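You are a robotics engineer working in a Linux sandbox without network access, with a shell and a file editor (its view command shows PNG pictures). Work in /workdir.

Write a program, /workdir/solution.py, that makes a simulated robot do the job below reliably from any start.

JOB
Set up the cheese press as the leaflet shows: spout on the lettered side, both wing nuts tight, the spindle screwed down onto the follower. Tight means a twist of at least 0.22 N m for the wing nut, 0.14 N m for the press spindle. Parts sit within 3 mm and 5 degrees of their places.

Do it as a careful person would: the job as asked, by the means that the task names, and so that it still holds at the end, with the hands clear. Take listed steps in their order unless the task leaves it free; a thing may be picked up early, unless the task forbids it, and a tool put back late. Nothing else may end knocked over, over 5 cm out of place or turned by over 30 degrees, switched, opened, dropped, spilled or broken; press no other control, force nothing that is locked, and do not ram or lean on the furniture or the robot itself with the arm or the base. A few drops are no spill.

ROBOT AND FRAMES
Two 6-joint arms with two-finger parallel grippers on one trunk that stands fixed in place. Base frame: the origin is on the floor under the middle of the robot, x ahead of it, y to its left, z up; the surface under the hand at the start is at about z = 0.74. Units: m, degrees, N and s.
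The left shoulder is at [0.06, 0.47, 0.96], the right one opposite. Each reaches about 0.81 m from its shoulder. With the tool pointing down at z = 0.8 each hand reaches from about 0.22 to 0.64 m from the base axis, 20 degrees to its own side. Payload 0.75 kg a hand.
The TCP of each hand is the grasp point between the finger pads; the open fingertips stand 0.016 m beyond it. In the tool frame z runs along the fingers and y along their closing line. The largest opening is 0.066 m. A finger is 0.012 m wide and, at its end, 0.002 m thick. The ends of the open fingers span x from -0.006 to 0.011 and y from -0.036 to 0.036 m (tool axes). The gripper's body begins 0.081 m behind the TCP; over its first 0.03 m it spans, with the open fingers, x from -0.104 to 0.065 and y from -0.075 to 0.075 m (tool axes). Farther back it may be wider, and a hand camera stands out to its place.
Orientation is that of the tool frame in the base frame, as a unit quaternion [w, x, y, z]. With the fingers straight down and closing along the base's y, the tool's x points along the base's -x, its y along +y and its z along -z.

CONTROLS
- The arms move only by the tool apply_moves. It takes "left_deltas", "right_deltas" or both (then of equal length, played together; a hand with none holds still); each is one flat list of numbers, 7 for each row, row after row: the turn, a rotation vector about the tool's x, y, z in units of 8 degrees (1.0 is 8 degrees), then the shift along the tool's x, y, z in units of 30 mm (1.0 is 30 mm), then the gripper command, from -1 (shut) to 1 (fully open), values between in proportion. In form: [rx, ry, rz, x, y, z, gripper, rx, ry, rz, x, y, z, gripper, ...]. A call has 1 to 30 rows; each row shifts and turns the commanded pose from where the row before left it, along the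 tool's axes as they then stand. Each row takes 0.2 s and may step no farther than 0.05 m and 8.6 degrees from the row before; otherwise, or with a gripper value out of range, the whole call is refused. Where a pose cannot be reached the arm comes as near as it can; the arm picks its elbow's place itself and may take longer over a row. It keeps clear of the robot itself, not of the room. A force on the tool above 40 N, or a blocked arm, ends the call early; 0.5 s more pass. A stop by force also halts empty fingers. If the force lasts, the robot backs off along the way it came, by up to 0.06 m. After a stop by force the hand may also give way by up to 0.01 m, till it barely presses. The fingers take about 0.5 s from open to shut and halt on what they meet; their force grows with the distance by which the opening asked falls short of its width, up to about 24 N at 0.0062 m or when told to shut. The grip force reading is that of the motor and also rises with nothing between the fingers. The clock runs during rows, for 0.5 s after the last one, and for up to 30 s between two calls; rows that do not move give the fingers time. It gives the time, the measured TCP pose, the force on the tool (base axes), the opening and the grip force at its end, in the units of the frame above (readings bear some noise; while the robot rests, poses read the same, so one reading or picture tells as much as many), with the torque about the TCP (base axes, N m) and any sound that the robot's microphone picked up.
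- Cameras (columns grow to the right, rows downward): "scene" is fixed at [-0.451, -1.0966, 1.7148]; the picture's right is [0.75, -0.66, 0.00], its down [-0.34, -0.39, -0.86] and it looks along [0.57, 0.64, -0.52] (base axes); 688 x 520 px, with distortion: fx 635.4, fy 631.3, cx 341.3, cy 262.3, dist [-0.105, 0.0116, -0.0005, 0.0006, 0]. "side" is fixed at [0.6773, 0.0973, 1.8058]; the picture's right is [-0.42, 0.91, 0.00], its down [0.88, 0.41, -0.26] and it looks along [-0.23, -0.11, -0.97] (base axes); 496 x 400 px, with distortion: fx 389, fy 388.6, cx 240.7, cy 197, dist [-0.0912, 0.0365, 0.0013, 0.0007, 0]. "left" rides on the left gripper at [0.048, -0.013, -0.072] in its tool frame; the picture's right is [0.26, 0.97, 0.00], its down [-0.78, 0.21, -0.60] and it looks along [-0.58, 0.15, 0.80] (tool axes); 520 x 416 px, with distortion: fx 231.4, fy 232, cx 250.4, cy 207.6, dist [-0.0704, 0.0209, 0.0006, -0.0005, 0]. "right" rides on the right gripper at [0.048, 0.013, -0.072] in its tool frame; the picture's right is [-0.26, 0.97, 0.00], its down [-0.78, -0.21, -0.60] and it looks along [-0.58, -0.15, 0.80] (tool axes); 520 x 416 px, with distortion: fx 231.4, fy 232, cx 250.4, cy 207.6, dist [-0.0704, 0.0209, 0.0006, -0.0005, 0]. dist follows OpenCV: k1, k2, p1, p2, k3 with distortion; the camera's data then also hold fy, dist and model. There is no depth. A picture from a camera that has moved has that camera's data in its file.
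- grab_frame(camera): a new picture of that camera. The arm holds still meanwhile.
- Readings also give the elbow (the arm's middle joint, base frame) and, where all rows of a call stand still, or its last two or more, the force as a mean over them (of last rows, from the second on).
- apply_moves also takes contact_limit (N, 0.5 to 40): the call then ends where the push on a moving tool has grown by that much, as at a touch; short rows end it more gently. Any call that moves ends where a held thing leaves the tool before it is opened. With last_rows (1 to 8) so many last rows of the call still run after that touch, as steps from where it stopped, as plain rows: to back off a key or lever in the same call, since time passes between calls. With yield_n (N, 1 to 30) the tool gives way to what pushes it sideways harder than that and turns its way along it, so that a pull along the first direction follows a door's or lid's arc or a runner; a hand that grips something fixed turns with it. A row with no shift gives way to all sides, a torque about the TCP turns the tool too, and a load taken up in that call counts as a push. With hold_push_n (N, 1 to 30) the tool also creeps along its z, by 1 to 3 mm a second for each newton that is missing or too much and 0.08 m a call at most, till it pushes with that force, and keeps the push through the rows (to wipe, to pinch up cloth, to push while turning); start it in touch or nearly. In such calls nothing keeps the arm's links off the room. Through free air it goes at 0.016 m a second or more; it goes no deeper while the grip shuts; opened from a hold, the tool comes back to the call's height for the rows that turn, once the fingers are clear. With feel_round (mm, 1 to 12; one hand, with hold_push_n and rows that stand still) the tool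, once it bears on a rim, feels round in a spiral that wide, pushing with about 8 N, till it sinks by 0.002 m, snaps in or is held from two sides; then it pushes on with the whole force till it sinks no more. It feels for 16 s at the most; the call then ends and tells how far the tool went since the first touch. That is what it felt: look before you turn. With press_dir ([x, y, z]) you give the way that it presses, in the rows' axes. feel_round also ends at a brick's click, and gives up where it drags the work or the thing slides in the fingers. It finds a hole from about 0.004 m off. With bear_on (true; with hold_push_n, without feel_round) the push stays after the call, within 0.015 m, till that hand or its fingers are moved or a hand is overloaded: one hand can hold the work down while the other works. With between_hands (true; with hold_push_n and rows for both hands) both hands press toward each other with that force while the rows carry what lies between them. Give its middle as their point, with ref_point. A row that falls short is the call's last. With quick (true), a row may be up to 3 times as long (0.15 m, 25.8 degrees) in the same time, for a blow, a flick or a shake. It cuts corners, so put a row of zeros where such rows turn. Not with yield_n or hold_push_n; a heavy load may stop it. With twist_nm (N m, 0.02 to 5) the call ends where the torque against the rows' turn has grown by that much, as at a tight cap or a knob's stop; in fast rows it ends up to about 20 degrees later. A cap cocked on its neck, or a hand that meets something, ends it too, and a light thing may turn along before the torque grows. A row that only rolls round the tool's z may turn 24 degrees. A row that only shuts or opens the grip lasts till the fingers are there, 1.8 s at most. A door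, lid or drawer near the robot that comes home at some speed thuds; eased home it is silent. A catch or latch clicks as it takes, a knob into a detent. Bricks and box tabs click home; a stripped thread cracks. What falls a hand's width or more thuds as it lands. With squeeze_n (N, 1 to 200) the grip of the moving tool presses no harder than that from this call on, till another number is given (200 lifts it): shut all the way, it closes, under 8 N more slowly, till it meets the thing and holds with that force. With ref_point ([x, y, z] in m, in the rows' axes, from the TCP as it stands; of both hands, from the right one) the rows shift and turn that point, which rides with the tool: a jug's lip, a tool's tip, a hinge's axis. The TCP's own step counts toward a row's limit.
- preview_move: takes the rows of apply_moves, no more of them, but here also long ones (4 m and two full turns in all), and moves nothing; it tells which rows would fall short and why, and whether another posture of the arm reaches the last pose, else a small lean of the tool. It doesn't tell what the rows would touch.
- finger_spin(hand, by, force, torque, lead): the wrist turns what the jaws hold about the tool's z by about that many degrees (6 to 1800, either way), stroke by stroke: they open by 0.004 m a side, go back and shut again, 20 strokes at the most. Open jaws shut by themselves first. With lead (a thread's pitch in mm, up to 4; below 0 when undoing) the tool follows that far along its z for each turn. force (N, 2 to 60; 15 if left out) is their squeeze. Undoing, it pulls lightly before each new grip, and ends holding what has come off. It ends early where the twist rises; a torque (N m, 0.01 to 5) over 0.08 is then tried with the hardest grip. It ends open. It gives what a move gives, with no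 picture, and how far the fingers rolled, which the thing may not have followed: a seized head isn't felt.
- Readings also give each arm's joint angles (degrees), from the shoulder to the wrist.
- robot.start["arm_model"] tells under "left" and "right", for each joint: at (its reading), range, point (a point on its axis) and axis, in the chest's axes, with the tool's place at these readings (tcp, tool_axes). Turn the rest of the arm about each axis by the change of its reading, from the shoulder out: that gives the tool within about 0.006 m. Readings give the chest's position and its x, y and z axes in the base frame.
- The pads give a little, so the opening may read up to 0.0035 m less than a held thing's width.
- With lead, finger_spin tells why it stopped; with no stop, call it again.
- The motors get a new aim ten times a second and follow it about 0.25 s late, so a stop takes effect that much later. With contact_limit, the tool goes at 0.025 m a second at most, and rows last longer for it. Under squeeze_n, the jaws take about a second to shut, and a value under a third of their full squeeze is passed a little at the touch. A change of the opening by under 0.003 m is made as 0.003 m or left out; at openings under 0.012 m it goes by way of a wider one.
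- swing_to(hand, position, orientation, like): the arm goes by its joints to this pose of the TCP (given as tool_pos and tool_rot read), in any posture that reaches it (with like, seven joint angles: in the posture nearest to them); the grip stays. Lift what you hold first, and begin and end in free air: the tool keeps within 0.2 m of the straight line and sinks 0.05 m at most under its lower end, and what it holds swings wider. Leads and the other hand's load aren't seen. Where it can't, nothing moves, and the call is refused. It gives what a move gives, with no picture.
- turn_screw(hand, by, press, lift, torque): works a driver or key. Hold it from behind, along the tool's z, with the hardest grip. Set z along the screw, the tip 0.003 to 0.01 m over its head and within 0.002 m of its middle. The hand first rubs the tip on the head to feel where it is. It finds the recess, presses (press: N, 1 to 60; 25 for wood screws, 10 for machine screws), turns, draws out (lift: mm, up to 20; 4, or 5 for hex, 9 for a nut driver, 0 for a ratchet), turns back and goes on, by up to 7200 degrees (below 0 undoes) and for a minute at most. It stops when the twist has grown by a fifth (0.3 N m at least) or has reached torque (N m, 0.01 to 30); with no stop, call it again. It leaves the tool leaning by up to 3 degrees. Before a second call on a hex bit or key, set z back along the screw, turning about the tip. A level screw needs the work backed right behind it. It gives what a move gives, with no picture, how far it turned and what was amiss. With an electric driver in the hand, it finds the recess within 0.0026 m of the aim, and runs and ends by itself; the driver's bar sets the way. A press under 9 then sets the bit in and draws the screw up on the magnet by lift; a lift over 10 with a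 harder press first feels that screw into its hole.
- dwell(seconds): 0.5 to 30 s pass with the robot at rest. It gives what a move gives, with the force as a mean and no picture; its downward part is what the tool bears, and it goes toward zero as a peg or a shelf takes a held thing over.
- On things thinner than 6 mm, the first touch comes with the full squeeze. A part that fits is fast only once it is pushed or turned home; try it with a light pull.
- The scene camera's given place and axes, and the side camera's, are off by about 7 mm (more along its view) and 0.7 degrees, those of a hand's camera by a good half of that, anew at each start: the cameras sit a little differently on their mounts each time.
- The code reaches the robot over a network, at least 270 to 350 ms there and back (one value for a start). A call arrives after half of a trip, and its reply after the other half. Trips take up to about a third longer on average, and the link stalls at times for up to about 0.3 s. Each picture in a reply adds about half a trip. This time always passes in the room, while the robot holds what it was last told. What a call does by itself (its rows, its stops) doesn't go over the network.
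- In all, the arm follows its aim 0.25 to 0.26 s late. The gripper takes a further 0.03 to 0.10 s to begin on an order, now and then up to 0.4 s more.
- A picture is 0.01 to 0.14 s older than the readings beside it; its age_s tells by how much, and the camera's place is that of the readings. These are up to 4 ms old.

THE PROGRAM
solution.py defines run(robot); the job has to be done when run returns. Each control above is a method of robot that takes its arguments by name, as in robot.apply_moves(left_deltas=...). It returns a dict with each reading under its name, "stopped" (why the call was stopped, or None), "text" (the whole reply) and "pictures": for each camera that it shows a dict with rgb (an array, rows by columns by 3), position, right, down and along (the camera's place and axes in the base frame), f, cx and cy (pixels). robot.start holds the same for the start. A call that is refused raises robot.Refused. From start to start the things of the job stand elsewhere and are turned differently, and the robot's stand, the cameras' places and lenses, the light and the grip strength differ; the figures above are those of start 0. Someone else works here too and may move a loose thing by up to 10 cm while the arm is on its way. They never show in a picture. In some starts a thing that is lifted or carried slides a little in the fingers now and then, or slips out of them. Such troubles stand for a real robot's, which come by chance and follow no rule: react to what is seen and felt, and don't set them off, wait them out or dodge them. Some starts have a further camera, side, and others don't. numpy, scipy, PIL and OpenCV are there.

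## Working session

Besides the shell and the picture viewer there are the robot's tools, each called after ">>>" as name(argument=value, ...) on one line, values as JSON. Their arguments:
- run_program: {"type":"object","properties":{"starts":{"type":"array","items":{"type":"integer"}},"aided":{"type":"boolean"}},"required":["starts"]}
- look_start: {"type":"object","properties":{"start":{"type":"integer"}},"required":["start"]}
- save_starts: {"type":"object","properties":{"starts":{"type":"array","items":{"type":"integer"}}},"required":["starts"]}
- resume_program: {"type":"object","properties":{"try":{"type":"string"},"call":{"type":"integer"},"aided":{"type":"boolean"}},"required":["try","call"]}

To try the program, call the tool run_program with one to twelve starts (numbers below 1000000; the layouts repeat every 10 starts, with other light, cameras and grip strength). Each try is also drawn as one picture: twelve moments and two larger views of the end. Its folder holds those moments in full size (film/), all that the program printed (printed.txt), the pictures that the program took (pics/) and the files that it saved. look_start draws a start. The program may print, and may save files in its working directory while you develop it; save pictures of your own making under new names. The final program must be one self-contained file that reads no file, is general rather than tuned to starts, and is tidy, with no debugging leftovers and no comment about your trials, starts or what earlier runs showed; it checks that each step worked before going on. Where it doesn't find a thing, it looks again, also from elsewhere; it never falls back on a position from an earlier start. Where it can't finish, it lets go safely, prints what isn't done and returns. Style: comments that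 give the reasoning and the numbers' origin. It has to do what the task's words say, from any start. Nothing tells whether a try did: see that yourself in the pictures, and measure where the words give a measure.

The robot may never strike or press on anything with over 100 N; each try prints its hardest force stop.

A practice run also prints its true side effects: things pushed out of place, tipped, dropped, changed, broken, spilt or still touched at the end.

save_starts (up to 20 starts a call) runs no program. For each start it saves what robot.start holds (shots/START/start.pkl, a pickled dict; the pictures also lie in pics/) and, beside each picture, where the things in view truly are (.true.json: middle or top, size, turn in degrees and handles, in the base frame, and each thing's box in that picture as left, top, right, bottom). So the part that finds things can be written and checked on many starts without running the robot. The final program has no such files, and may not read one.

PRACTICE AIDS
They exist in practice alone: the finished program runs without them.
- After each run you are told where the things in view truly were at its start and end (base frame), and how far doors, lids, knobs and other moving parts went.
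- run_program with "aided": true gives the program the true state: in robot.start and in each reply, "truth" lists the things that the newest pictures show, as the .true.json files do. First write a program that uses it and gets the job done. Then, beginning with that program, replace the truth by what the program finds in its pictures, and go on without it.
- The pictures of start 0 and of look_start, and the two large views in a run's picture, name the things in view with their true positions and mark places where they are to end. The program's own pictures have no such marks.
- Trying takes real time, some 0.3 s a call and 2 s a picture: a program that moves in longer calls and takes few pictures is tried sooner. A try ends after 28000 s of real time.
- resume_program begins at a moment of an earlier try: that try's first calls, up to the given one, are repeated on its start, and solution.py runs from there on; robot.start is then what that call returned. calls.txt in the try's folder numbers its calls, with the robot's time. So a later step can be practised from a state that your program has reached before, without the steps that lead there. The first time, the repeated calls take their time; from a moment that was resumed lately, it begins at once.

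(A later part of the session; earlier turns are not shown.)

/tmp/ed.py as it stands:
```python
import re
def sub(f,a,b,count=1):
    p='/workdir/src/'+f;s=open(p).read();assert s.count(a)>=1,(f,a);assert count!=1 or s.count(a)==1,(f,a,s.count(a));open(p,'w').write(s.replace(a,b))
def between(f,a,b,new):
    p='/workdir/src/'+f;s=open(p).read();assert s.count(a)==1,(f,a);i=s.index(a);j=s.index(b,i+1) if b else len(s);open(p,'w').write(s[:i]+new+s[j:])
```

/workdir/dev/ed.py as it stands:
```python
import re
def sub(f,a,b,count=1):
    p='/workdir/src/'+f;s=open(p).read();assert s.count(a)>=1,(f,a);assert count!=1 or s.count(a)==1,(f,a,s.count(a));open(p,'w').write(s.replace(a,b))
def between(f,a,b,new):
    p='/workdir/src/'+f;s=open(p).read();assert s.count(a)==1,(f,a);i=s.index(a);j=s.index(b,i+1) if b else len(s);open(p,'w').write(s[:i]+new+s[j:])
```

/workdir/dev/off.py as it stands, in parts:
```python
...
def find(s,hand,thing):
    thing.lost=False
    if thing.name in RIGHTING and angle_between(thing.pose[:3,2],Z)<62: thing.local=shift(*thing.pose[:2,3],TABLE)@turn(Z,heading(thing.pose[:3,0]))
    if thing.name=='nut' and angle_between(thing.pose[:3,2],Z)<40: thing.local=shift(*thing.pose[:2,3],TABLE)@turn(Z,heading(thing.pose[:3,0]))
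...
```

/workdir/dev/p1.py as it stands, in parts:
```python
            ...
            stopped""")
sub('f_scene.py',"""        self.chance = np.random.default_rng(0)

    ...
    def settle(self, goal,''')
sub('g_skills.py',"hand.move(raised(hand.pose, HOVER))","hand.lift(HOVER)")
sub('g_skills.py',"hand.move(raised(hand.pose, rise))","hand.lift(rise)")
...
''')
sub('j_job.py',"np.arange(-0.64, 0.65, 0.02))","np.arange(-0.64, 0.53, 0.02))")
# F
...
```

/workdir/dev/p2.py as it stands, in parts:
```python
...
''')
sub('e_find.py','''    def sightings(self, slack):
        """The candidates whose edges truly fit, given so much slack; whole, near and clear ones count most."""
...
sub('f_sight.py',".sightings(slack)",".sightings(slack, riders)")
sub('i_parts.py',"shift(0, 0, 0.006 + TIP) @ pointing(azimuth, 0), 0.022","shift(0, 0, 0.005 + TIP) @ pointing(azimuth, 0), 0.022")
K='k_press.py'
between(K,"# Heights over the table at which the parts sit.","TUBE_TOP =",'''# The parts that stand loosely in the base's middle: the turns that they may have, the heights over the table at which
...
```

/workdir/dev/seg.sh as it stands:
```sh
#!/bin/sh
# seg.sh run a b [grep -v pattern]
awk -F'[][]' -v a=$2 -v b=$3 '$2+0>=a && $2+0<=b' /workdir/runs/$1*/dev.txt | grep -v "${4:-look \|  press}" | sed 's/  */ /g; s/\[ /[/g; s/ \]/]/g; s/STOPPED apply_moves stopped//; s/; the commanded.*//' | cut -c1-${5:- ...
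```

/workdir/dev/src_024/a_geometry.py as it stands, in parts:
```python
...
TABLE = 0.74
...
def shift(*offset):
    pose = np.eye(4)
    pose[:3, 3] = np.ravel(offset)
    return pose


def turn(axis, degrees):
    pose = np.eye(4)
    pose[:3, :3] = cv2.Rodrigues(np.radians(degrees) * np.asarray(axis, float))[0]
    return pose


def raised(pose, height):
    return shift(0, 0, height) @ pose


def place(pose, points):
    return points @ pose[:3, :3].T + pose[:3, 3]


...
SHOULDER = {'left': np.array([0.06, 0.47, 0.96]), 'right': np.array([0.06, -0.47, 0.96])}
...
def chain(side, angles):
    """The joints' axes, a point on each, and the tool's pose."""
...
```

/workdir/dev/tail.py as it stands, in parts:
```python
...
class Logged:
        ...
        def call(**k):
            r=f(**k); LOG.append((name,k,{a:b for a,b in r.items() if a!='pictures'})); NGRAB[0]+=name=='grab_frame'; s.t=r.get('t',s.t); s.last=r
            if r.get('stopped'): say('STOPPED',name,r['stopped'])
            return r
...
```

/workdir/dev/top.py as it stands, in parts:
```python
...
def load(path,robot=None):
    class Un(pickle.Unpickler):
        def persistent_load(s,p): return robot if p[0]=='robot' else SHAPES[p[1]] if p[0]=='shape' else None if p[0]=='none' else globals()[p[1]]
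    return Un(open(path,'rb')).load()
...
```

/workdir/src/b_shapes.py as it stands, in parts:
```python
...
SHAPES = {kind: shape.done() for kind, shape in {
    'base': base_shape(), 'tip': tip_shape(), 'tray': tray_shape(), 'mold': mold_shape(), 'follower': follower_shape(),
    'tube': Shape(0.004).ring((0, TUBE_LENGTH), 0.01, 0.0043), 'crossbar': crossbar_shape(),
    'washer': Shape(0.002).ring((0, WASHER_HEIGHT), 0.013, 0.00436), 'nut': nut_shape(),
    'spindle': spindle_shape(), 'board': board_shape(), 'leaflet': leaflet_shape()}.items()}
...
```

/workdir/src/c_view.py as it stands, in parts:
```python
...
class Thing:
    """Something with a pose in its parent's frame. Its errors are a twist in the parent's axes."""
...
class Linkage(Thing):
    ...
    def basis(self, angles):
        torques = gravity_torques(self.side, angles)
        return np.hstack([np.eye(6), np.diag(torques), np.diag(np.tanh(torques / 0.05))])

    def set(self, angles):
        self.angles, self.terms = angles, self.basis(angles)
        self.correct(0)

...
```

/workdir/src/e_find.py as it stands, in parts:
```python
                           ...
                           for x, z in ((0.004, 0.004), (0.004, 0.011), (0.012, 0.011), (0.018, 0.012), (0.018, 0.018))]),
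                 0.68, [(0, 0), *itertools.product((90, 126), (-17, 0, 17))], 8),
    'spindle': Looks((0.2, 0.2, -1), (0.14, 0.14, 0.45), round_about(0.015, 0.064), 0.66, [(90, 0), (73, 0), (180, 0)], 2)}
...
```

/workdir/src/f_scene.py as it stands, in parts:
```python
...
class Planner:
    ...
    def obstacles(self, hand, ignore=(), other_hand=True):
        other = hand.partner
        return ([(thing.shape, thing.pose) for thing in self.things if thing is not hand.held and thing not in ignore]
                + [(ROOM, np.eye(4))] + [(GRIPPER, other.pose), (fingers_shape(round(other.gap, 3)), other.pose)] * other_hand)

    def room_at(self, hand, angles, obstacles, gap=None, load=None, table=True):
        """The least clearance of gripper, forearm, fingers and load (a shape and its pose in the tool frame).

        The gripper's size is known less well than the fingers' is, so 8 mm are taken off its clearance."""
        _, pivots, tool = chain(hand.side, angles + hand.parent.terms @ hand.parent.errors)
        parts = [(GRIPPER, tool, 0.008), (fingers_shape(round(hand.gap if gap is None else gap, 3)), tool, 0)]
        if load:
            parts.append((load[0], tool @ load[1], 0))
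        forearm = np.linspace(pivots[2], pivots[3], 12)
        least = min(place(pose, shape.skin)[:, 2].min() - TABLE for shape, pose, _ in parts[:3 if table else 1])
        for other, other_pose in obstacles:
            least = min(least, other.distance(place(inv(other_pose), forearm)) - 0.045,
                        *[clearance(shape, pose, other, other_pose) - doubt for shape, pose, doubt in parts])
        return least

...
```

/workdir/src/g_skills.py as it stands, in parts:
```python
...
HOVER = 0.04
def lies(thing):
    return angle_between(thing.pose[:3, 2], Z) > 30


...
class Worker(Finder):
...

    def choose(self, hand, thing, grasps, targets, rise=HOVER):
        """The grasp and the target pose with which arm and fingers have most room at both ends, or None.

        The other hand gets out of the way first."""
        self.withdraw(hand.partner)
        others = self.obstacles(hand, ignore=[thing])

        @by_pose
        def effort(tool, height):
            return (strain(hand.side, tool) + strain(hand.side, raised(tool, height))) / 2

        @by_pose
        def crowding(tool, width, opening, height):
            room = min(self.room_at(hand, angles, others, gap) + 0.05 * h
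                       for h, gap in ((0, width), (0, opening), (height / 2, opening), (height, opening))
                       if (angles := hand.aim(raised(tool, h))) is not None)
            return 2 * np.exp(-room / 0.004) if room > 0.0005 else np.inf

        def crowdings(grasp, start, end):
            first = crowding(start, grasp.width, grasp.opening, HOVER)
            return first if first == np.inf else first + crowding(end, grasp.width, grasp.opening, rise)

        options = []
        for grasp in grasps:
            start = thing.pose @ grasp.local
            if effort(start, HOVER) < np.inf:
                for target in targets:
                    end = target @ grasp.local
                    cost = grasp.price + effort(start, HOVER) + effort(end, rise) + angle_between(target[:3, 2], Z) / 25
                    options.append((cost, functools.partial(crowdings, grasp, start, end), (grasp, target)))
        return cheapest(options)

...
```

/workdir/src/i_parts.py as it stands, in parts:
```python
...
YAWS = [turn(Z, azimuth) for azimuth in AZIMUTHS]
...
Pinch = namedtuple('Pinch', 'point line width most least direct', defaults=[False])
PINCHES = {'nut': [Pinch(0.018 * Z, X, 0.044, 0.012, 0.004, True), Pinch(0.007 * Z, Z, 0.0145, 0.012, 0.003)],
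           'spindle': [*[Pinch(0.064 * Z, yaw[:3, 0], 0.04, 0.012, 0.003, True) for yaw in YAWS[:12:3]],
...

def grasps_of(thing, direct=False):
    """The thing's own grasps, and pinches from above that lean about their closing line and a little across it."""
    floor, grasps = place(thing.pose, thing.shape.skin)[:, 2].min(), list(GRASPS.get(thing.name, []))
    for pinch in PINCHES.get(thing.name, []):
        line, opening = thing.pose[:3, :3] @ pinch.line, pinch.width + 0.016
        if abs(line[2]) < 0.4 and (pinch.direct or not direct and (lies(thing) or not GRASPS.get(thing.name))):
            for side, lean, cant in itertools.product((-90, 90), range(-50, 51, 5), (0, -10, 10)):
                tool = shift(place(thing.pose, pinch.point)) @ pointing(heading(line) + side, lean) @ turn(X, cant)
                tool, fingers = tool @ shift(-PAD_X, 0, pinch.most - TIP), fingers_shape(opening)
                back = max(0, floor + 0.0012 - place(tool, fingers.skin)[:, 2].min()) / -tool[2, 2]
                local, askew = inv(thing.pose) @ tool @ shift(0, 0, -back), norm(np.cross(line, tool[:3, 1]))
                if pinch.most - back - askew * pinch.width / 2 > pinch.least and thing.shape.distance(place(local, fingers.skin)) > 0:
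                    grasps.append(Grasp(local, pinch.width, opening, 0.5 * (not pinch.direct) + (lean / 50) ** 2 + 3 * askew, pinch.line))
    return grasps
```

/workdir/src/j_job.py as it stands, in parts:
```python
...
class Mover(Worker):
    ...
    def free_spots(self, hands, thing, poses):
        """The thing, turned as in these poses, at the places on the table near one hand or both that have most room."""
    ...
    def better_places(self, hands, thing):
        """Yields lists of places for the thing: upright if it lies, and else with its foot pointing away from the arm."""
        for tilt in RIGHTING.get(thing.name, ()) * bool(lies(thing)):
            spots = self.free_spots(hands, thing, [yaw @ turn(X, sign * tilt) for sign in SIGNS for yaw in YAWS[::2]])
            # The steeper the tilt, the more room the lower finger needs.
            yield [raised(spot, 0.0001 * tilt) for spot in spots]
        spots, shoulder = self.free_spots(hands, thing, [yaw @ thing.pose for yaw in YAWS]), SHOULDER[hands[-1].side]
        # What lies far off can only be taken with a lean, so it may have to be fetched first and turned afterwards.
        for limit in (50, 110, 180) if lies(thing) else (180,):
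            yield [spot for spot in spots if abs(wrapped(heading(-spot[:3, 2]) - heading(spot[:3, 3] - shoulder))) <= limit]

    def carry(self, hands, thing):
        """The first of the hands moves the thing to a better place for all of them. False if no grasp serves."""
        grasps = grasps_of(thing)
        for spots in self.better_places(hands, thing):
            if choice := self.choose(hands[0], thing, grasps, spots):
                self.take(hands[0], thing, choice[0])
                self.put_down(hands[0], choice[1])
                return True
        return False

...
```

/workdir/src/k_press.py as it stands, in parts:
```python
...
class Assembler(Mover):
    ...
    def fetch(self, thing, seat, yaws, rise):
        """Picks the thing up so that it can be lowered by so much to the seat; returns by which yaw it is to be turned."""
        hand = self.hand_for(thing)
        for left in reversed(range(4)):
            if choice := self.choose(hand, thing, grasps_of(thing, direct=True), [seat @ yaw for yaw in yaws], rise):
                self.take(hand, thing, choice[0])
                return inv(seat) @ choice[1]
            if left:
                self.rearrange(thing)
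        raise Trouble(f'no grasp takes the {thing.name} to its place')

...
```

```bash
cd /workdir/dev; cat > u4.py <<'E'
from top import *
import collections
C=collections.Counter()
for f in glob.glob('/workdir/runs/02[24]_start*/log.pkl'):
    L=pickle.load(open(f,'rb'));seen=set()
    for n,k,r in L:
        for t in r.get('truth') or []:
            if 'nut' in t['name'] and t['foot_top_z'][0]<.79 and t['foot_top_z'][1]<.79: seen.add((round(t['tilt']),round(1000*(t['foot_top_z'][1]-t['foot_top_z'][0]))))
    C.update(seen)
print(sorted(C.items()))
for tilt in (0,80,90,100,115,120,123,126,130,135):
    o=[]
    for roll in (0,8,17):
        t=Thing('nut',SHAPES['nut'],None,turn(X,tilt)@turn(Z,roll));t.local=shift(.45,-.45,TABLE-place(t.local,t.shape.skin)[:,2].min())@t.local
        G=grasps_of(t);o.append((sum(g.width>.03 for g in G),sum(g.width<.03 for g in G),round(1000*(place(t.local,.018*Z)[2]-TABLE),1)))
    print(tilt,o)
L=pickle.load(open('/workdir/runs/024_start59/log.pkl','rb'))
print({(t['name'],tuple(t['centre']),t['tilt']) for n,k,r in L for t in r.get('truth') or [] if 'nut' in t['name']})
E
python3 u4.py | cut -c1-900
```

```text
[((0, 23), 1), ((85, 26), 1), ((87, 22), 1), ((88, 23), 1), ((88, 25), 1), ((89, 17), 2), ((90, 17), 20), ((90, 18), 1), ((90, 19), 2), ((90, 21), 1), ((90, 28), 3), ((91, 17), 2), ((91, 18), 1), ((91, 19), 1), ((92, 20), 1), ((93, 18), 1), ((100, 22), 1), ((126, 27), 2)]
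0 [(126, 0, np.float64(18.0)), (126, 0, np.float64(18.0)), (126, 0, np.float64(18.0))]
80 [(42, 68, np.float64(11.5)), (42, 70, np.float64(11.5)), (2, 71, np.float64(11.5))]
90 [(42, 46, np.float64(8.5)), (2, 46, np.float64(8.5)), (0, 46, np.float64(8.5))]
100 [(34, 74, np.float64(7.7)), (0, 74, np.float64(7.6)), (0, 92, np.float64(8.4))]
115 [(8, 0, np.float64(6.0)), (0, 0, np.float64(6.0)), (0, 0, np.float64(8.5))]
120 [(2, 0, np.float64(5.3)), (0, 0, np.float64(5.5)), (0, 0, np.float64(8.4))]
123 [(0, 0, np.float64(4.9)), (0, 0, np.float64(5.5)), (0, 0, np.float64(8.4))]
126 [(0, 0, np.float64(4.5)), (0, 0, np.float64(5.5)), (0, 0, np.float64(8.2))]
130 [(0, 0, np.float64(3.9)), (0, 0, np.float64(5.5)), (0, 0, np.float64(8.1))]
135 [(0, 0, np.float64(4.0)), (0, 0, np.float64(5.4)), (0, 0, np.float64(7.8))]
{('wing nut', (0.488, -0.451, 0.749), 90), ('wing nut', (0.574, -0.416, 0.748), 126)}
```

```bash
cd /workdir/dev; cat > p3.py <<'E'
from ed import *
sub('e_find.py',"[(0, 0), *itertools.product((90, 126), (-17, 0, 17))], 8)","[(0, 0), (90, 0), (90, -17), (90, 17), (126, 0)], 8)")
sub('i_parts.py',"""PINCHES = {'nut': [Pinch(0.018 * Z, X, 0.044, 0.012, 0.004, True), Pinch(0.007 * Z, Z, 0.0145, 0.012, 0.003)],""",
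"""PINCHES = {'nut': [Pinch(0.018 * Z, X, 0.044, 0.012, 0.004, True), Pinch(0.016 * Z, X, 0.043, 0.008, 0.002),
                   Pinch(0.007 * Z, Z, 0.0145, 0.012, 0.003)],""")
sub('g_skills.py','''    def choose(self, hand, thing, grasps, targets, rise=HOVER):''','''    def choose(self, hand, thing, targets, rise=HOVER, direct=False):''')
sub('g_skills.py',"""        others = self.obstacles(hand, ignore=[thing])
""","""        others = self.obstacles(hand, ignore=[thing])
        # A thing that is reckoned to reach into the table would leave no room for the fingertips.
        thing.local = raised(thing.local, max(0, TABLE - place(thing.pose, thing.shape.skin)[:, 2].min()))
""")
sub('g_skills.py',"for grasp in grasps:","for grasp in grasps_of(thing, direct):")
sub('i_parts.py',"def grasps_of(thing, direct=False):","def grasps_of(thing, direct):")
sub('j_job.py',"""        grasps = grasps_of(thing)
""","")
sub('j_job.py',"self.choose(hands[0], thing, grasps, spots)","self.choose(hands[0], thing, spots)")
sub('k_press.py',"self.choose(hand, thing, grasps_of(thing, direct=True), [seat @ yaw for yaw in yaws], rise)","self.choose(hand, thing, [seat @ yaw for yaw in yaws], rise, direct=True)")
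sub('j_job.py',"""        spots, shoulder = self.free_spots(hands, thing, [yaw @ thing.pose for yaw in YAWS]), SHOULDER[hands[-1].side]
""","""        # A nut is laid on its side with level wings, however it lay.
        rests = [turn(X, 90), turn(X, -90)] if thing.name == 'nut' and lies(thing) else [thing.pose]
        spots, shoulder = self.free_spots(hands, thing, [yaw @ rest for rest in rests for yaw in YAWS]), SHOULDER[hands[-1].side]
""")
E
python3 p3.py; cd ..; sed -i "s/^    thing.lost=False$/    thing.lost=False\n    if not thing.parent: thing.local=raised(thing.local,-.001)/" dev/off.py; sh dev/build.sh dev/e11.py; (FROM=nearleft STATE=/workdir/runs/024_start59/nearleft.state timeout 550 python3 dev/off.py 100000 > /tmp/o59.txt 2>&1 &) ; FROM=nut1 STATE=/workdir/runs/024_start55/nut1.state timeout 500 python3 dev/off.py 100000 2>&1 | grep -a -v "  press\|peck\|  at " | cut -c1-150 | tail -32; sleep 50; grep -a "TAKE\|TROUBLE\|CHECKPOINT\|Error\|DONE\|end" /tmp/o59.txt | cut -c1-150 | tail -12
```

```text
[2] TAKE nut right lean 30 [  29.827    58.6703   58.7345  -24.6509   37.526  -139.1215]
[9] took 0.044 [ 0.  0. -0.] [-0.2  0.  -0.1]
[11] down [-0. -0. -2.] [-0.  0. -0.] [0 0 0] -
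[15] found 90 [ 0.4296 -0.5145  0.7455] -
[15] TAKE nut right lean 5 [ -9.1335  24.9682 121.695    2.9998  30.0524 -43.8686]
[21] took 0.044 [ 0.  0. -0.] [-0. -0.  0.]
[29] pressed [ 0.  -0.  -9.5] [ 0. -0. -0.]
[41] stroke 105.0 [0 0 0] 0.0 0.022 [-1.3  1.1 21.2] [
[43] recentre 1 182.3 [0.1 0.4 0. ] [ 0.1 -0.   0. ] -
[46] stroke 105.0 [0 0 0] 0.0 0.022 [-1.3  1.1 21.6] [
[48] recentre 1 182.0 [0.1 0.4 0. ] [ 0.1 -0.   0. ] -
[51] stroke 105.0 [0 0 0] 0.5 0.022 [-1.3  1.1 21.9] [
[55] t 0
[55] CHECKPOINT nuts call 55
[56] TAKE spindle right lean 5 [ 17.151   30.8714 104.5831 -10.5981  45.2192 -83.2076]
[62] took 0.04 [ 0.1 -0.2  0. ] [2.7 0.  0.2]
[70] pressed [  0.  -0. -10.] [ 0.  0. -0.]
[84] stroke 105.0 [0 0 0] 0.0 0.039 [-0.8  1.3 73.2] [
[86] recentre 1 142.0 [0.6 0.2 0. ] [ 0.1 -0.2  0. ] -
[89] stroke 105.0 [0 0 0] 0.0 0.039 [-0.8  1.3 73.2] [
[91] recentre 1 142.0 [0.6 0.2 0. ] [ 0.1 -0.2  0. ] -
[94] stroke 105.0 [0 0 0] 0.5 0.039 [-0.8  1.3 73.2] [
[99] t 0
[99] CHECKPOINT spindle call 99
[99] ALL DONE
[102] end 16 s real 17 cpu
```

```bash
sleep 15; grep -a "TAKE\|TROUBLE\|CHECKPOINT\|Error\|DONE\|end\|found" /tmp/o59.txt | cut -c1-150 | tail -12; cp -r /workdir/src /workdir/dev/src_025
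```

```text
[270] CHECKPOINT nut1 call 270
[273] TROUBLE no grasp for the nut 
[273] TAKE nut right lean 30 [  -4.0396   61.1841   52.2233   24.5717   83.9702 -128.8726]
[285] found 90 [ 0.4896 -0.5544  0.7455] -
[285] TAKE nut right lean 5 [-14.1754  32.6958 105.3282   5.659   37.3981 -46.8375]
[326] CHECKPOINT nuts call 326
[327] TAKE spindle right lean 27 [19.5672 59.7643 49.1209 -1.9133 43.1424 26.1   ]
[339] found 75 [ 0.4889 -0.561   0.7419] -
[339] TAKE spindle right lean 0 [ -8.4358  28.0426 112.3334   0.0375  38.5146  29.3699]
[381] CHECKPOINT spindle call 381
[381] ALL DONE
[384] end 69 s real 69 cpu
```

```bash
cd /workdir/dev; grep -n "table=" ../src/*.py; cat > p4.py <<'E'
from ed import *
sub('f_scene.py',"""gap=None, load=None, table=True):""","""gap=None, load=None):""")
sub('f_scene.py',"""        _, pivots, tool = chain(hand.side, angles + hand.parent.terms @ hand.parent.errors)
""","""        _, pivots, tool = chain(hand.side, angles + hand.parent.basis(angles) @ hand.parent.errors)
        tool = tool @ hand.local
""")
sub('f_scene.py',"in parts[:3 if table else 1])","in parts)")
E
python3 p4.py; cd ..; sh dev/build.sh dev/e11.py; FROM=nearleft STATE=/workdir/runs/024_start59/nearleft.state timeout 550 python3 dev/off.py 100000 2>&1 | grep -a "TAKE\|TROUBLE\|CHECKPOINT\|Error\|DONE\|end\|found" | cut -c1-150 | tail -12; rm -rf dev/src_025; cp -r src dev/src_025
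```

```text
../src/f_scene.py:41:    def room_at(self, hand, angles, obstacles, gap=None, load=None, table=True):
[227] TAKE nut right lean 5 [ 2.2896 38.0279 94.5308  0.5626 51.2977  5.9406]
[270] CHECKPOINT nut1 call 270
[272] TAKE nut right lean 30 [  -4.0396   61.1627   52.2282   24.5711   83.9852 -128.8658]
[285] found 90 [ 0.4896 -0.5544  0.7455] -
[285] TAKE nut right lean 5 [-14.1754  32.6958 105.3282   5.659   37.3981 -46.8375]
[326] CHECKPOINT nuts call 326
[327] TAKE spindle right lean 27 [19.5672 59.7643 49.1209 -1.9133 43.1424 26.1   ]
[339] found 75 [ 0.4889 -0.561   0.7419] -
[339] TAKE spindle right lean 0 [ -8.4358  28.0426 112.3334   0.0375  38.5146  29.3699]
[381] CHECKPOINT spindle call 381
[381] ALL DONE
[384] end 66 s real 67 cpu
```

>>> run_program(starts=[60,61,62,63,64,65,66,67,68,69], aided=true)

```text
start 60: the program ran to its end; ended at 1919 s after 965 calls; force stops 0; side effects: none; picture: runs/025_start60/film.png
truly, at the start (base frame, m): cheese press base middle [0.55, 0.002, 0.843], turned -94.0 degrees; whey tray middle [0.504, 0.221, 0.75], turned -88.0 degrees; cheese mold middle [0.46, 0.389, 0.782], turned 69.0 degrees; wooden follower middle [0.605, 0.375, 0.762], turned -88.0 degrees; crossbar middle [0.355, 0.015, 0.75], turned 49.0 degrees; pillar tube middle [0.585, -0.22, 0.812], turned -90.0 degrees; press washer middle [0.473, -0.22, 0.762], turned -90.0 degrees; pillar tube middle [0.585, -0.29, 0.812], turned -90.0 degrees; press washer middle [0.473, -0.29, 0.762], turned -90.0 degrees; wing nut middle [0.663, -0.318, 0.749], turned -20.0 degrees; wing nut middle [0.4, -0.378, 0.749], turned 153.0 degrees; press spindle middle [0.639, -0.195, 0.772], turned -65.0 degrees; press parts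 board middle [0.53, -0.3, 0.762], turned -90.0 degrees
truly, at the end (base frame, m): cheese press base middle [0.359, -0.044, 0.843], turned -31.0 degrees; whey tray middle [0.349, -0.061, 0.785], turned -31.0 degrees; cheese mold middle [0.36, -0.044, 0.821], turned 123.0 degrees; wooden follower middle [0.362, -0.043, 0.859], turned 105.0 degrees; crossbar middle [0.36, -0.044, 0.91], turned 150.0 degrees; pillar tube middle [0.441, -0.092, 0.837], turned -99.0 degrees; press washer middle [0.442, -0.092, 0.922], turned -23.0 degrees; pillar tube middle [0.278, 0.005, 0.837], turned -85.0 degrees; press washer middle [0.278, 0.005, 0.922], turned -124.0 degrees; wing nut middle [0.663, -0.318, 0.749], turned -20.0 degrees; wing nut middle [0.387, 0.161, 0.749], turned -179.0 degrees; press spindle middle [0.665, -0.206, 0.754], turned -45.0 degrees; press parts board middle [0.53, -0.302, 0.762], turned -90.0 degrees

start 61: the program ran to its end; ended at 2591 s after 1238 calls; force stops 0; side effects: none; picture: runs/025_start61/film.png
truly, at the start (base frame, m): cheese press base middle [0.53, -0.023, 0.843], turned 154.0 degrees; whey tray middle [0.571, 0.201, 0.75], turned -88.0 degrees; cheese mold middle [0.315, 0.216, 0.782], turned 128.0 degrees; wooden follower middle [0.619, 0.355, 0.762], turned 91.0 degrees; crossbar middle [0.3, -0.079, 0.75], turned 102.0 degrees; pillar tube middle [0.601, -0.25, 0.812], turned -94.0 degrees; press washer middle [0.49, -0.242, 0.762], turned -94.0 degrees; pillar tube middle [0.597, -0.319, 0.812], turned -94.0 degrees; press washer middle [0.485, -0.312, 0.762], turned -94.0 degrees; wing nut middle [0.605, -0.435, 0.759], turned -11.0 degrees; wing nut middle [0.403, -0.24, 0.749],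 turned -109.0 degrees; press spindle middle [0.4, -0.396, 0.762], turned -95.0 degrees; press parts board middle [0.541, -0.326, 0.762], turned -94.0 degrees
truly, at the end (base frame, m): cheese press base middle [0.353, -0.033, 0.843], turned 146.0 degrees; whey tray middle [0.366, -0.014, 0.785], turned 146.0 degrees; cheese mold middle [0.353, -0.032, 0.821], turned -139.0 degrees; wooden follower middle [0.354, -0.032, 0.859], turned 27.0 degrees; crossbar middle [0.353, -0.033, 0.909], turned -34.0 degrees; pillar tube middle [0.274, 0.021, 0.837], turned -39.0 degrees; press washer middle [0.274, 0.022, 0.921], turned -45.0 degrees; pillar tube middle [0.431, -0.086, 0.837], turned -103.0 degrees; press washer middle [0.431, -0.086, 0.921], turned -30.0 degrees; wing nut middle [0.274, 0.021, 0.935], turned 110.0 degrees; wing nut middle [0.431, -0.086, 0.935], turned -177.0 degrees; press spindle middle [0.353, -0.033, 0.919], turned -85.0 degrees; press parts board middle [0.541, -0.327, 0.762], turned -94.0 degrees

start 62: the program ran to its end; ended at 2598 s after 1193 calls; force stops 0; side effects: none; picture: runs/025_start62/film.png
truly, at the start (base frame, m): cheese press base middle [0.539, -0.033, 0.843], turned -90.0 degrees; whey tray middle [0.357, 0.192, 0.75], turned -101.0 degrees; cheese mold middle [0.44, 0.388, 0.782], turned -68.0 degrees; wooden follower middle [0.671, 0.31, 0.762], turned 50.0 degrees; crossbar middle [0.37, -0.021, 0.75], turned -86.0 degrees; pillar tube middle [0.567, -0.215, 0.812], turned -93.0 degrees; press washer middle [0.456, -0.209, 0.762], turned -93.0 degrees; pillar tube middle [0.564, -0.285, 0.812], turned -93.0 degrees; press washer middle [0.452, -0.279, 0.762], turned -93.0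 degrees; wing nut middle [0.367, -0.292, 0.749], turned 97.0 degrees; wing nut middle [0.544, -0.472, 0.749], turned -160.0 degrees; press spindle middle [0.684, -0.16, 0.762], turned -162.0 degrees; press parts board middle [0.508, -0.292, 0.762], turned -93.0 degrees
truly, at the end (base frame, m): cheese press base middle [0.346, -0.047, 0.843], turned 132.0 degrees; whey tray middle [0.362, -0.033, 0.785], turned 132.0 degrees; cheese mold middle [0.347, -0.046, 0.821], turned -26.0 degrees; wooden follower middle [0.348, -0.046, 0.859], turned -88.0 degrees; crossbar middle [0.346, -0.047, 0.909], turned -48.0 degrees; pillar tube middle [0.282, 0.024, 0.837], turned -85.0 degrees; press washer middle [0.282, 0.023, 0.921], turned -133.0 degrees; pillar tube middle [0.409, -0.118, 0.837], turned 96.0 degrees; press washer middle [0.409, -0.119, 0.921], turned -62.0 degrees; wing nut middle [0.409, -0.118, 0.935], turned -162.0 degrees; wing nut middle [0.282, 0.024, 0.935], turned 122.0 degrees; press spindle middle [0.684, -0.16, 0.762], turned -162.0 degrees; press parts board middle [0.512, -0.292, 0.762], turned -92.0 degrees

start 63: the program ran to its end; ended at 1418 s after 705 calls; force stops 5, the hardest at 44 N; side effects: none; picture: runs/025_start63/film.png
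truly, at the start (base frame, m): cheese press base middle [0.537, -0.013, 0.843], turned -91.0 degrees; whey tray middle [0.379, 0.225, 0.75], turned -178.0 degrees; cheese mold middle [0.481, 0.414, 0.782], turned -151.0 degrees; wooden follower middle [0.711, 0.349, 0.762], turned 80.0 degrees; crossbar middle [0.308, -0.192, 0.75], turned 124.0 degrees; pillar tube middle [0.585, -0.232, 0.812], turned -89.0 degrees; press washer middle [0.473, -0.234, 0.762], turned -89.0 degrees; pillar tube middle [0.587, -0.302, 0.812], turned -89.0 degrees; press washer middle [0.475, -0.304, 0.762], turned -89.0 degrees; wing nut middle [0.456, -0.191, 0.749], turned -19.0 degrees; wing nut middle [0.663, -0.248, 0.749], turned 0.0 degrees; press spindle middle [0.609, -0.427, 0.754], turned -115.0 degrees; press parts board middle [0.532, -0.313, 0.762], turned -89.0 degrees
truly, at the end (base frame, m): cheese press base middle [0.35, -0.05, 0.843], turned -33.0 degrees; whey tray middle [0.338, -0.067, 0.785], turned -31.0 degrees; cheese mold middle [0.35, -0.049, 0.821], turned 15.0 degrees; wooden follower middle [0.35, -0.05, 0.859], turned -65.0 degrees; crossbar middle [0.35, -0.049, 0.929], turned -33.0 degrees; pillar tube middle [0.43, -0.101, 0.837], turned -69.0 degrees; press washer middle [0.473, -0.235, 0.762], turned -89.0 degrees; pillar tube middle [0.27, 0.002, 0.837], turned -86.0 degrees; press washer middle [0.474, -0.305, 0.762], turned -89.0 degrees; wing nut middle [0.456, -0.191, 0.749], turned -19.0 degrees; wing nut middle [0.663, -0.248, 0.749], turned 0.0 degrees; press spindle middle [0.609, -0.426, 0.754], turned -115.0 degrees; press parts board middle [0.532, -0.313, 0.762], turned -89.0 degrees

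start 64: the program ran to its end; ended at 1309 s after 648 calls; force stops 0; side effects: none; picture: runs/025_start64/film.png
truly, at the start (base frame, m): cheese press base middle [0.558, -0.011, 0.843], turned 79.0 degrees; whey tray middle [0.572, 0.209, 0.75], turned 90.0 degrees; cheese mold middle [0.396, 0.352, 0.782], turned -52.0 degrees; wooden follower middle [0.676, 0.401, 0.762], turned 146.0 degrees; crossbar middle [0.315, 0.024, 0.75], turned 124.0 degrees; pillar tube middle [0.585, -0.22, 0.812], turned -90.0 degrees; press washer middle [0.473, -0.22, 0.762], turned -90.0 degrees; pillar tube middle [0.585, -0.29, 0.812], turned -90.0 degrees; press washer middle [0.473, -0.29, 0.762], turned -90.0 degrees; wing nut middle [0.388, -0.262, 0.749], turned 80.0 degrees; wing nut middle [0.609, -0.448, 0.749], turned 102.0 degrees; press spindle middle [0.673, -0.207, 0.762], turned 64.0 degrees; press parts board middle [0.53, -0.3, 0.762], turned -90.0 degrees
truly, at the end (base frame, m): cheese press base middle [0.355, -0.031, 0.843], turned 143.0 degrees; whey tray middle [0.367, -0.013, 0.785], turned 143.0 degrees; cheese mold middle [0.356, -0.029, 0.821], turned 8.0 degrees; wooden follower middle [0.357, -0.03, 0.859], turned 58.0 degrees; crossbar middle [0.354, -0.031, 0.91], turned 143.0 degrees; pillar tube middle [0.279, 0.027, 0.837], turned -65.0 degrees; press washer middle [0.279, 0.026, 0.922], turned -31.0 degrees; pillar tube middle [0.431, -0.087, 0.837], turned -107.0 degrees; press washer middle [0.431, -0.088, 0.922], turned -20.0 degrees; wing nut middle [0.43, -0.341, 0.749], turned 45.0 degrees; wing nut middle [0.609, -0.448, 0.749], turned 102.0 degrees; press spindle middle [0.673, -0.207, 0.762],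 turned 64.0 degrees; press parts board middle [0.528, -0.302, 0.762], turned -90.0 degrees

start 65: the program ran to its end; ended at 1665 s after 857 calls; force stops 5, the hardest at 43 N; side effects: none; picture: runs/025_start65/film.png
truly, at the start (base frame, m): cheese press base middle [0.571, 0.032, 0.843], turned -179.0 degrees; whey tray middle [0.389, 0.268, 0.75], turned -28.0 degrees; cheese mold middle [0.466, 0.469, 0.782], turned -2.0 degrees; wooden follower middle [0.614, 0.251, 0.762], turned 161.0 degrees; crossbar middle [0.372, 0.027, 0.75], turned -104.0 degrees; pillar tube middle [0.558, -0.228, 0.812], turned -101.0 degrees; press washer middle [0.448, -0.207, 0.762], turned -101.0 degrees; pillar tube middle [0.545, -0.297, 0.812], turned -101.0 degrees; press washer middle [0.435, -0.276, 0.762], turned -101.0 degrees; wing nut middle [0.409, -0.154, 0.749], turned -141.0 degrees; wing nut middle [0.645, -0.203, 0.749], turned 94.0 degrees; press spindle middle [0.455, -0.351, 0.772], turned 107.0 degrees; press parts board middle [0.489, -0.296, 0.762], turned -101.0 degrees
truly, at the end (base frame, m): cheese press base middle [0.285, -0.105, 0.843], turned 88.0 degrees; whey tray middle [0.307, -0.105, 0.785], turned 88.0 degrees; cheese mold middle [0.286, -0.106, 0.821], turned -159.0 degrees; wooden follower middle [0.285, -0.107, 0.859], turned -153.0 degrees; crossbar middle [0.286, -0.104, 0.929], turned -92.0 degrees; pillar tube middle [0.288, -0.01, 0.837], turned -107.0 degrees; press washer middle [0.447, -0.207, 0.762], turned -101.0 degrees; pillar tube middle [0.282, -0.2, 0.837], turned -171.0 degrees; press washer middle [0.435, -0.276, 0.762], turned -101.0 degrees; wing nut middle [0.409, -0.154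, 0.749], turned -141.0 degrees; wing nut middle [0.645, -0.203, 0.749], turned 94.0 degrees; press spindle middle [0.447, -0.354, 0.77], turned -163.0 degrees; press parts board middle [0.49, -0.296, 0.762], turned -101.0 degrees

start 66: the program ran to its end; ended at 2831 s after 1297 calls; force stops 0; side effects: none; picture: runs/025_start66/film.png
truly, at the start (base frame, m): cheese press base middle [0.547, 0.009, 0.843], turned -90.0 degrees; whey tray middle [0.5, 0.284, 0.75], turned -93.0 degrees; cheese mold middle [0.458, 0.433, 0.782], turned 146.0 degrees; wooden follower middle [0.743, 0.368, 0.762], turned -85.0 degrees; crossbar middle [0.379, 0.051, 0.75], turned -106.0 degrees; pillar tube middle [0.524, -0.21, 0.812], turned -94.0 degrees; press washer middle [0.412, -0.203, 0.762], turned -94.0 degrees; pillar tube middle [0.52, -0.279, 0.812], turned -94.0 degrees; press washer middle [0.408, -0.272, 0.762], turned -94.0 degrees; wing nut middle [0.356, -0.416, 0.749], turned 89.0 degrees; wing nut middle [0.621, -0.389, 0.749], turned 61.0 degrees; press spindle middle [0.316, -0.319, 0.754], turned 147.0 degrees; press parts board middle [0.464, -0.286, 0.762], turned -94.0 degrees
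truly, at the end (base frame, m): cheese press base middle [0.316, -0.062, 0.843], turned -3.0 degrees; whey tray middle [0.314, -0.083, 0.785], turned -1.0 degrees; cheese mold middle [0.315, -0.062, 0.821], turned -151.0 degrees; wooden follower middle [0.315, -0.06, 0.859], turned 139.0 degrees; crossbar middle [0.315, -0.061, 0.909], turned -3.0 degrees; pillar tube middle [0.411, -0.066, 0.837], turned -100.0 degrees; press washer middle [0.41, -0.066, 0.921], turned -52.0 degrees; pillar tube middle [0.221, -0.057, 0.837], turned -168.0 degrees; press washer middle [0.222, -0.058, 0.921], turned 9.0 degrees; wing nut middle [0.221, -0.058, 0.935], turned -138.0 degrees; wing nut middle [0.411, -0.067, 0.935], turned -180.0 degrees; press spindle middle [0.315, -0.061, 0.92], turned -95.0 degrees; press parts board middle [0.461, -0.284, 0.762], turned -96.0 degrees

start 67: the program ran to its end; ended at 3233 s after 1520 calls; force stops 0; side effects: none; picture: runs/025_start67/film.png
truly, at the start (base frame, m): cheese press base middle [0.538, 0.017, 0.843], turned -84.0 degrees; whey tray middle [0.442, 0.289, 0.75], turned -100.0 degrees; cheese mold middle [0.449, 0.437, 0.782], turned 172.0 degrees; wooden follower middle [0.614, 0.288, 0.762], turned -39.0 degrees; crossbar middle [0.306, -0.015, 0.75], turned 138.0 degrees; pillar tube middle [0.585, -0.17, 0.812], turned -90.0 degrees; press washer middle [0.473, -0.17, 0.762], turned -90.0 degrees; pillar tube middle [0.585, -0.24, 0.812], turned -90.0 degrees; press washer middle [0.473, -0.24, 0.762], turned -90.0 degrees; wing nut middle [0.599, -0.394, 0.749], turned 134.0 degrees; wing nut middle [0.404, -0.328, 0.749], turned 95.0 degrees; press spindle middle [0.502, -0.388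, 0.762], turned 106.0 degrees; press parts board middle [0.53, -0.25, 0.762], turned -90.0 degrees
truly, at the end (base frame, m): cheese press base middle [0.313, -0.097, 0.843], turned -97.0 degrees; whey tray middle [0.332, -0.098, 0.785], turned 85.0 degrees; cheese mold middle [0.311, -0.095, 0.821], turned 152.0 degrees; wooden follower middle [0.311, -0.096, 0.859], turned -172.0 degrees; crossbar middle [0.313, -0.097, 0.909], turned 82.0 degrees; pillar tube middle [0.325, -0.002, 0.837], turned -43.0 degrees; press washer middle [0.325, -0.003, 0.921], turned -72.0 degrees; pillar tube middle [0.301, -0.191, 0.837], turned -152.0 degrees; press washer middle [0.3, -0.191, 0.921], turned -75.0 degrees; wing nut middle [0.325, -0.002, 0.935], turned 43.0 degrees; wing nut middle [0.3, -0.191, 0.935], turned -162.0 degrees; press spindle middle [0.313, -0.097, 0.919], turned -169.0 degrees; press parts board middle [0.529, -0.251, 0.762], turned -90.0 degrees

start 68: the program ran to its end; ended at 2666 s after 1259 calls; force stops 0; side effects: none; picture: runs/025_start68/film.png
truly, at the start (base frame, m): cheese press base middle [0.538, -0.023, 0.843], turned -133.0 degrees; whey tray middle [0.285, 0.144, 0.75], turned 84.0 degrees; cheese mold middle [0.385, 0.406, 0.782], turned -129.0 degrees; wooden follower middle [0.587, 0.329, 0.762], turned -27.0 degrees; crossbar middle [0.347, -0.095, 0.75], turned 88.0 degrees; pillar tube middle [0.598, -0.216, 0.812], turned -89.0 degrees; press washer middle [0.486, -0.218, 0.762], turned -89.0 degrees; pillar tube middle [0.599, -0.286, 0.812], turned -89.0 degrees; press washer middle [0.487, -0.288, 0.762], turned -89.0 degrees; wing nut middle [0.488, -0.465, 0.749], turned -62.0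 degrees; wing nut middle [0.48, -0.399, 0.759], turned -164.0 degrees; press spindle middle [0.653, -0.303, 0.762], turned 142.0 degrees; press parts board middle [0.545, -0.297, 0.762], turned -89.0 degrees
truly, at the end (base frame, m): cheese press base middle [0.355, -0.032, 0.843], turned 145.0 degrees; whey tray middle [0.341, -0.05, 0.785], turned -35.0 degrees; cheese mold middle [0.355, -0.034, 0.821], turned -59.0 degrees; wooden follower middle [0.355, -0.035, 0.859], turned -89.0 degrees; crossbar middle [0.354, -0.033, 0.909], turned -35.0 degrees; pillar tube middle [0.432, -0.087, 0.837], turned -86.0 degrees; press washer middle [0.431, -0.088, 0.921], turned -50.0 degrees; pillar tube middle [0.277, 0.023, 0.837], turned -73.0 degrees; press washer middle [0.277, 0.022, 0.921], turned -34.0 degrees; wing nut middle [0.432, -0.087, 0.935], turned 174.0 degrees; wing nut middle [0.277, 0.023, 0.935], turned 120.0 degrees; press spindle middle [0.354, -0.033, 0.919], turned -171.0 degrees; press parts board middle [0.545, -0.297, 0.762], turned -88.0 degrees

start 69: the program ran to its end; ended at 1260 s after 613 calls; force stops 5, the hardest at 40 N; side effects: none; picture: runs/025_start69/film.png
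truly, at the start (base frame, m): cheese press base middle [0.563, -0.025, 0.843], turned -99.0 degrees; whey tray middle [0.442, 0.201, 0.75], turned -95.0 degrees; cheese mold middle [0.466, 0.391, 0.782], turned -44.0 degrees; wooden follower middle [0.603, 0.363, 0.762], turned 76.0 degrees; crossbar middle [0.328, -0.036, 0.75], turned -73.0 degrees; pillar tube middle [0.603, -0.209, 0.812], turned -88.0 degrees; press washer middle [0.491, -0.213, 0.762], turned -88.0 degrees; pillar tube middle [0.605, -0.279, 0.812], turned -88.0 degrees; press washer middle [0.494, -0.283, 0.762], turned -88.0 degrees; wing nut middle [0.488, -0.451, 0.749], turned 88.0 degrees; wing nut middle [0.574, -0.416, 0.748], turned 30.0 degrees; press spindle middle [0.694, -0.274, 0.754], turned 0.0 degrees; press parts board middle [0.551, -0.291, 0.762], turned -88.0 degrees
truly, at the end (base frame, m): cheese press base middle [0.354, -0.059, 0.843], turned -46.0 degrees; whey tray middle [0.369, -0.047, 0.785], turned 131.0 degrees; cheese mold middle [0.353, -0.061, 0.821], turned -14.0 degrees; wooden follower middle [0.354, -0.062, 0.859], turned 24.0 degrees; crossbar middle [0.462, -0.58, 0.75], turned 167.0 degrees; pillar tube middle [0.603, -0.209, 0.812], turned -88.0 degrees; press washer middle [0.491, -0.213, 0.762], turned -88.0 degrees; pillar tube middle [0.417, -0.126, 0.982], turned -121.0 degrees; press washer middle [0.493, -0.283, 0.762], turned -88.0 degrees; wing nut middle [0.488, -0.451, 0.749], turned 88.0 degrees; wing nut middle [0.574, -0.416, 0.748], turned 30.0 degrees; press spindle middle [0.694, -0.274, 0.754], turned 0.0 degrees; press parts board middle [0.551, -0.291, 0.762], turned -88.0 degrees
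```

```bash
cd /workdir; cat > dev/sum.sh <<'E'
#!/bin/sh
# sum.sh RUN : checkpoints and troubles of each start
for d in /workdir/runs/$1_start*; do echo -n "${d##*start}: "; grep -a -E 'TROUBLE|CHECKPOINT|ALL DONE' $d/dev.txt | sed 's/CHECKPOINT \([a-z0-9]*\) call.*/\1/; s/TROUBLE /!/; s/ *$//' | cut -c1-75 | tr '\n' ' ' | cut -c1-${2:-900}; echo; done
E
sh dev/sum.sh 025
```

```text
60: [30] found [41] survey [147] nearleft [187] tray [233] mold [291] filled [291] near [369] tube1 [446] tubes [655] bar [747] washer1 [811] washers [934] !the nut slipped out of the fingers [950] !no grasp for the nut [955] !no grasp for the nut [960] !no grasp for the nut [965] !no grasp for the nut 

61: [30] found [39] survey [137] nearleft [195] tray [233] mold [295] filled [295] near [378] tube1 [465] tubes [506] bar [545] washer1 [600] washers [787] nut1 [975] nuts [1235] spindle [1235] ALL DONE 

62: [30] found [38] survey [161] nearleft [198] tray [230] mold [289] filled [289] near [361] tube1 [442] tubes [590] bar [628] washer1 [688] washers [867] nut1 [927] !no grasp takes the nut to its place [1136] nuts [1156] !no grasp for the spindle [1162] !no grasp for the spindle [1168] !no grasp for the spindle [1176] !no grasp for the spindle [1193] !no grasp for the spindle 

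63: [30] found [41] survey [150] nearleft [187] tray [200] !the mold slipped out of the fingers [210] !the mold is not where it was [317] mold [377] filled [377] near [461] tube1 [532] tubes [616] !the crossbar sits 20.0 mm off [639] !the crossbar sits 20.2 mm off [662] !the crossbar sits 20.1 mm off [683] !the crossbar sits 20.1 mm off [702] !the crossbar sits 20.1 mm off 

64: [30] found [36] survey [157] nearleft [198] tray [257] mold [316] filled [316] near [380] tube1 [467] tubes [512] bar [549] washer1 [612] washers [628] !the nut slipped out of the fingers [639] !no grasp for the nut [642] !no grasp for the nut [645] !no grasp for the nut [648] !no grasp for the nut 

65: [30] found [35] survey [208] nearleft [218] !the tray slipped out of the fingers [288] tray [433] mold [473] filled [473] near [565] tube1 [690] tubes [779] !the crossbar sits 20.5 mm off [797] !the crossbar sits 20.5 mm off [816] !the crossbar sits 20.1 mm off [834] !the crossbar sits 20.1 mm off [854] !the crossbar sits 20.1 mm off 

66: [30] found [38] survey [129] nearleft [162] tray [215] mold [280] !the follower slipped out of the fingers [378] filled [419] near [501] tube1 [564] tubes [607] bar [699] washer1 [699] !no free way for the left hand [738] washers [753] !the nut slipped out of the fingers [768] !the fingers closed to 28.1 mm on the nut [957] nut1 [1152] nuts [1164] !the spindle slipped out of the fingers [1294] spindle [1294] ALL DONE 

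67: [30] found [42] survey [235] nearleft [278] tray [315] mold [372] filled [422] near [513] tube1 [590] tubes [674] bar [717] washer1 [773] washers [973] nut1 [1357] nuts [1517] spindle [1517] ALL DONE 

68: [30] found [39] survey [159] nearleft [193] tray [298] mold [355] filled [355] near [487] tube1 [565] tubes [608] bar [651] washer1 [703] washers [896] nut1 [1071] nuts [1256] spindle [1256] ALL DONE 

69: [30] found [41] survey [211] nearleft [253] tray [369] mold [431] filled [431] near [510] !the tube sits 144.7 mm off [534] !the tube sits 144.9 mm off [557] !the tube sits 144.9 mm off [582] !the tube sits 144.8 mm off [611] !the tube sits 144.9 mm off 
```

```bash
cd /workdir; ls -l --time-style=full-iso runs/025_start6*/dev.txt runs/025_start6*/film.png | awk '{print $7,$9}' | cut -c1-8,19- | tr '\n' ' '; echo; for k in 60 61 62 63 64 65 66 67 68 69; do tail -1 runs/025_start$k/dev.txt; done
```

```text
04:55:55 runs/025_start60/dev.txt 00:00:00 runs/025_start60/film.png 05:07:00 runs/025_start61/dev.txt 00:00:00 runs/025_start61/film.png 05:02:14 runs/025_start62/dev.txt 00:00:00 runs/025_start62/film.png 04:33:25 runs/025_start63/dev.txt 00:00:00 runs/025_start63/film.png 04:33:40 runs/025_start64/dev.txt 00:00:00 runs/025_start64/film.png 04:39:11 runs/025_start65/dev.txt 00:00:00 runs/025_start65/film.png 05:11:08 runs/025_start66/dev.txt 00:00:00 runs/025_start66/film.png 05:21:55 runs/025_start67/dev.txt 00:00:00 runs/025_start67/film.png 05:08:28 runs/025_start68/dev.txt 00:00:00 runs/025_start68/film.png 04:31:24 runs/025_start69/dev.txt 00:00:00 runs/025_start69/film.png 
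[965] end 3120 s real 844 cpu
[1238] end 3788 s real 333 cpu
[1193] end 3514 s real 391 cpu
[705] end 1786 s real 210 cpu
[648] end 1774 s real 261 cpu
[857] end 2107 s real 267 cpu
[1297] end 4034 s real 425 cpu
[1520] end 4680 s real 487 cpu
[1259] end 3888 s real 380 cpu
[613] end 1664 s real 256 cpu
```

```bash
cd /workdir; sh dev/seg.sh 025_start63 545 618 "look " 150 | head -70
```

```text
[552] at crossbar 212.9 [4.9 7.2 0.8] 0.0333 TRUE [0.351, -0.049] z212-233 yaw-33 tilt0
[555] at crossbar 204.3 [1.7 1.1 1.4] 0.0333 TRUE [0.349, -0.05] z204-224 yaw-33 tilt0
[555] peck [-1.2 -0.5 -3.2] [-0.3 0.4 -0.2]
[558] at crossbar 206.1 [1.2 1.2 2.1] 0.0333 TRUE [0.349, -0.049] z206-226 yaw-33 tilt0
[558] peck [-1.7 0. -1.4] [-0.4 0.3 0.]
[561] at crossbar 206.7 [-0.2 -0.6 0.7] 0.0333 TRUE [0.349, -0.049] z206-226 yaw-33 tilt0
[561] peck [-1.5 0.2 -0.8] [-0.4 0.3 0.2]
[564] at crossbar 207.2 [0.9 0.5 1.1] 0.0333 TRUE [0.349, -0.048] z206-227 yaw-33 tilt0
[564] peck [-1.2 1. -0.3] [-0.2 0.5 0.1]
[567] at crossbar 207.2 [0.6 1.6 1.7] 0.0333 TRUE [0.349, -0.05] z207-227 yaw-33 tilt0
[567] peck [-1.6 -0.8 -0.3] [-0.5 0.5 0.]
[570] at crossbar 207.2 [1.7 1.3 1.8] 0.0333 TRUE [0.35, -0.05] z207-227 yaw-33 tilt0
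[570] peck [-0.4 -0.5 -0.3] [-0.5 0.4 -0.]
[571] press [0. 0.1 0.1] 0 [1.1 1.1 2.2] 0.0333 0
[573] at crossbar 196.4 [1.1 1.1 2.2] 0.0333 TRUE [0.349, -0.05] z196-216 yaw-33 tilt0
[573] pressed [-1. -0.2 -9.1] [-0.2 0.3 -0.]
[574] press [0.6 1. 30.6] 0 [1.2 -0.4 1.6] 0.0333 0
[575] press [-0. 0.4 22.8] 1.6 [1.3 2.2 1.3] 0.0333 0
[576] press [0.3 0.4 18.9] 1.6 [3.2 2.3 13.2] 0.0333 0
[577] press [0.3 0.3 18.7] 3.6 [2.1 2.3 16.4] 0.0333 0
[578] press [0.6 0.3 18.4] 3.6 [-4.9 -6. 11.1] 0.0333 1
[579] press [0.6 0.3 18.3] 7.7 [-3.7 -5.4 14.8] 0.0333 1
[580] press [0.2 0.7 17.5] 7.7 [1.6 2.3 18.7] 0.0333 2
[581] press [-0.2 -0. 17.6] 7.7 [0.6 -0.4 20.] 0.0333 3
[582] press [0. -0.4 16.7] 7.7 [-2.6 -3.9 15.1] 0.0333 4
[583] press [-0. 0.3 16.4] 7.7 [-1.5 -3.2 15.4] 0.0335 5
[584] press [-0.4 0.5 16.1] 7.7 [1.2 2.2 20.8] 0.0335 6
[585] press [-0.4 -0.1 15.6] 7.7 [1.5 1.8 18.7] 0.0333 7
[586] press [0.2 -0. 15.1] 7.7 [-1. -2.1 15.9] 0.0333 8
[588] at crossbar 179.3 [-1. -2.1 15.9] 0.0333 TRUE [0.35, -0.049] z179-200 yaw-33 tilt1
[594] at crossbar 179.0 [3.3 4.3 1.5] 0.066 TRUE [0.35, -0.049] z179-199 yaw-33 tilt0
[603] press [-0.5 0.7 21.] 0 [1.8 1.1 16.9] 0.018 0
[604] press [-0.5 0.6 21.] 4.2 [1.7 1.8 20.2] 0.018 0
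[605] press [-0.4 0.3 21.] 8.4 [1.2 -0.4 21.] 0.018 0
[606] press [-0.4 0.3 20.9] 12.6 [-1.6 -1. 24.1] 0.018 0
[607] press [-0.5 0.2 20.9] 16.8 [-3.9 -6.1 24.7] 0.018 0
[608] press [-0.3 0.2 20.8] 21.0 [-1.9 -2.2 32.] 0.018 0
[609] press [-0.3 0.6 20.5] 21.0 [-2.9 -4.5 28.1] 0.018 1
[610] press [-0.6 1. 20.7] 21.0 [-1.1 -0.4 34.9] 0.018 2
[611]  in row 3 (right hand): the force on the tool passed its limit at 40 N (the readings are from after the stop)
[611] press [-1.5 -0.2 21.9] 21.0 [-5.2 -7.4 -1.6] 0.0175 3
[616] at crossbar 179.0 [-3.2 -2.6 -2.7] 0.066 TRUE [0.35, -0.049] z179-200 yaw-33 tilt0
[616] seated crossbar [-0.2 1.5 20.] [2.1 3.1 -179.8] TRUE [0.35, -0.049] z179-200 yaw-33 tilt0
[616] TROUBLE the crossbar sits 20.0 mm off 
```

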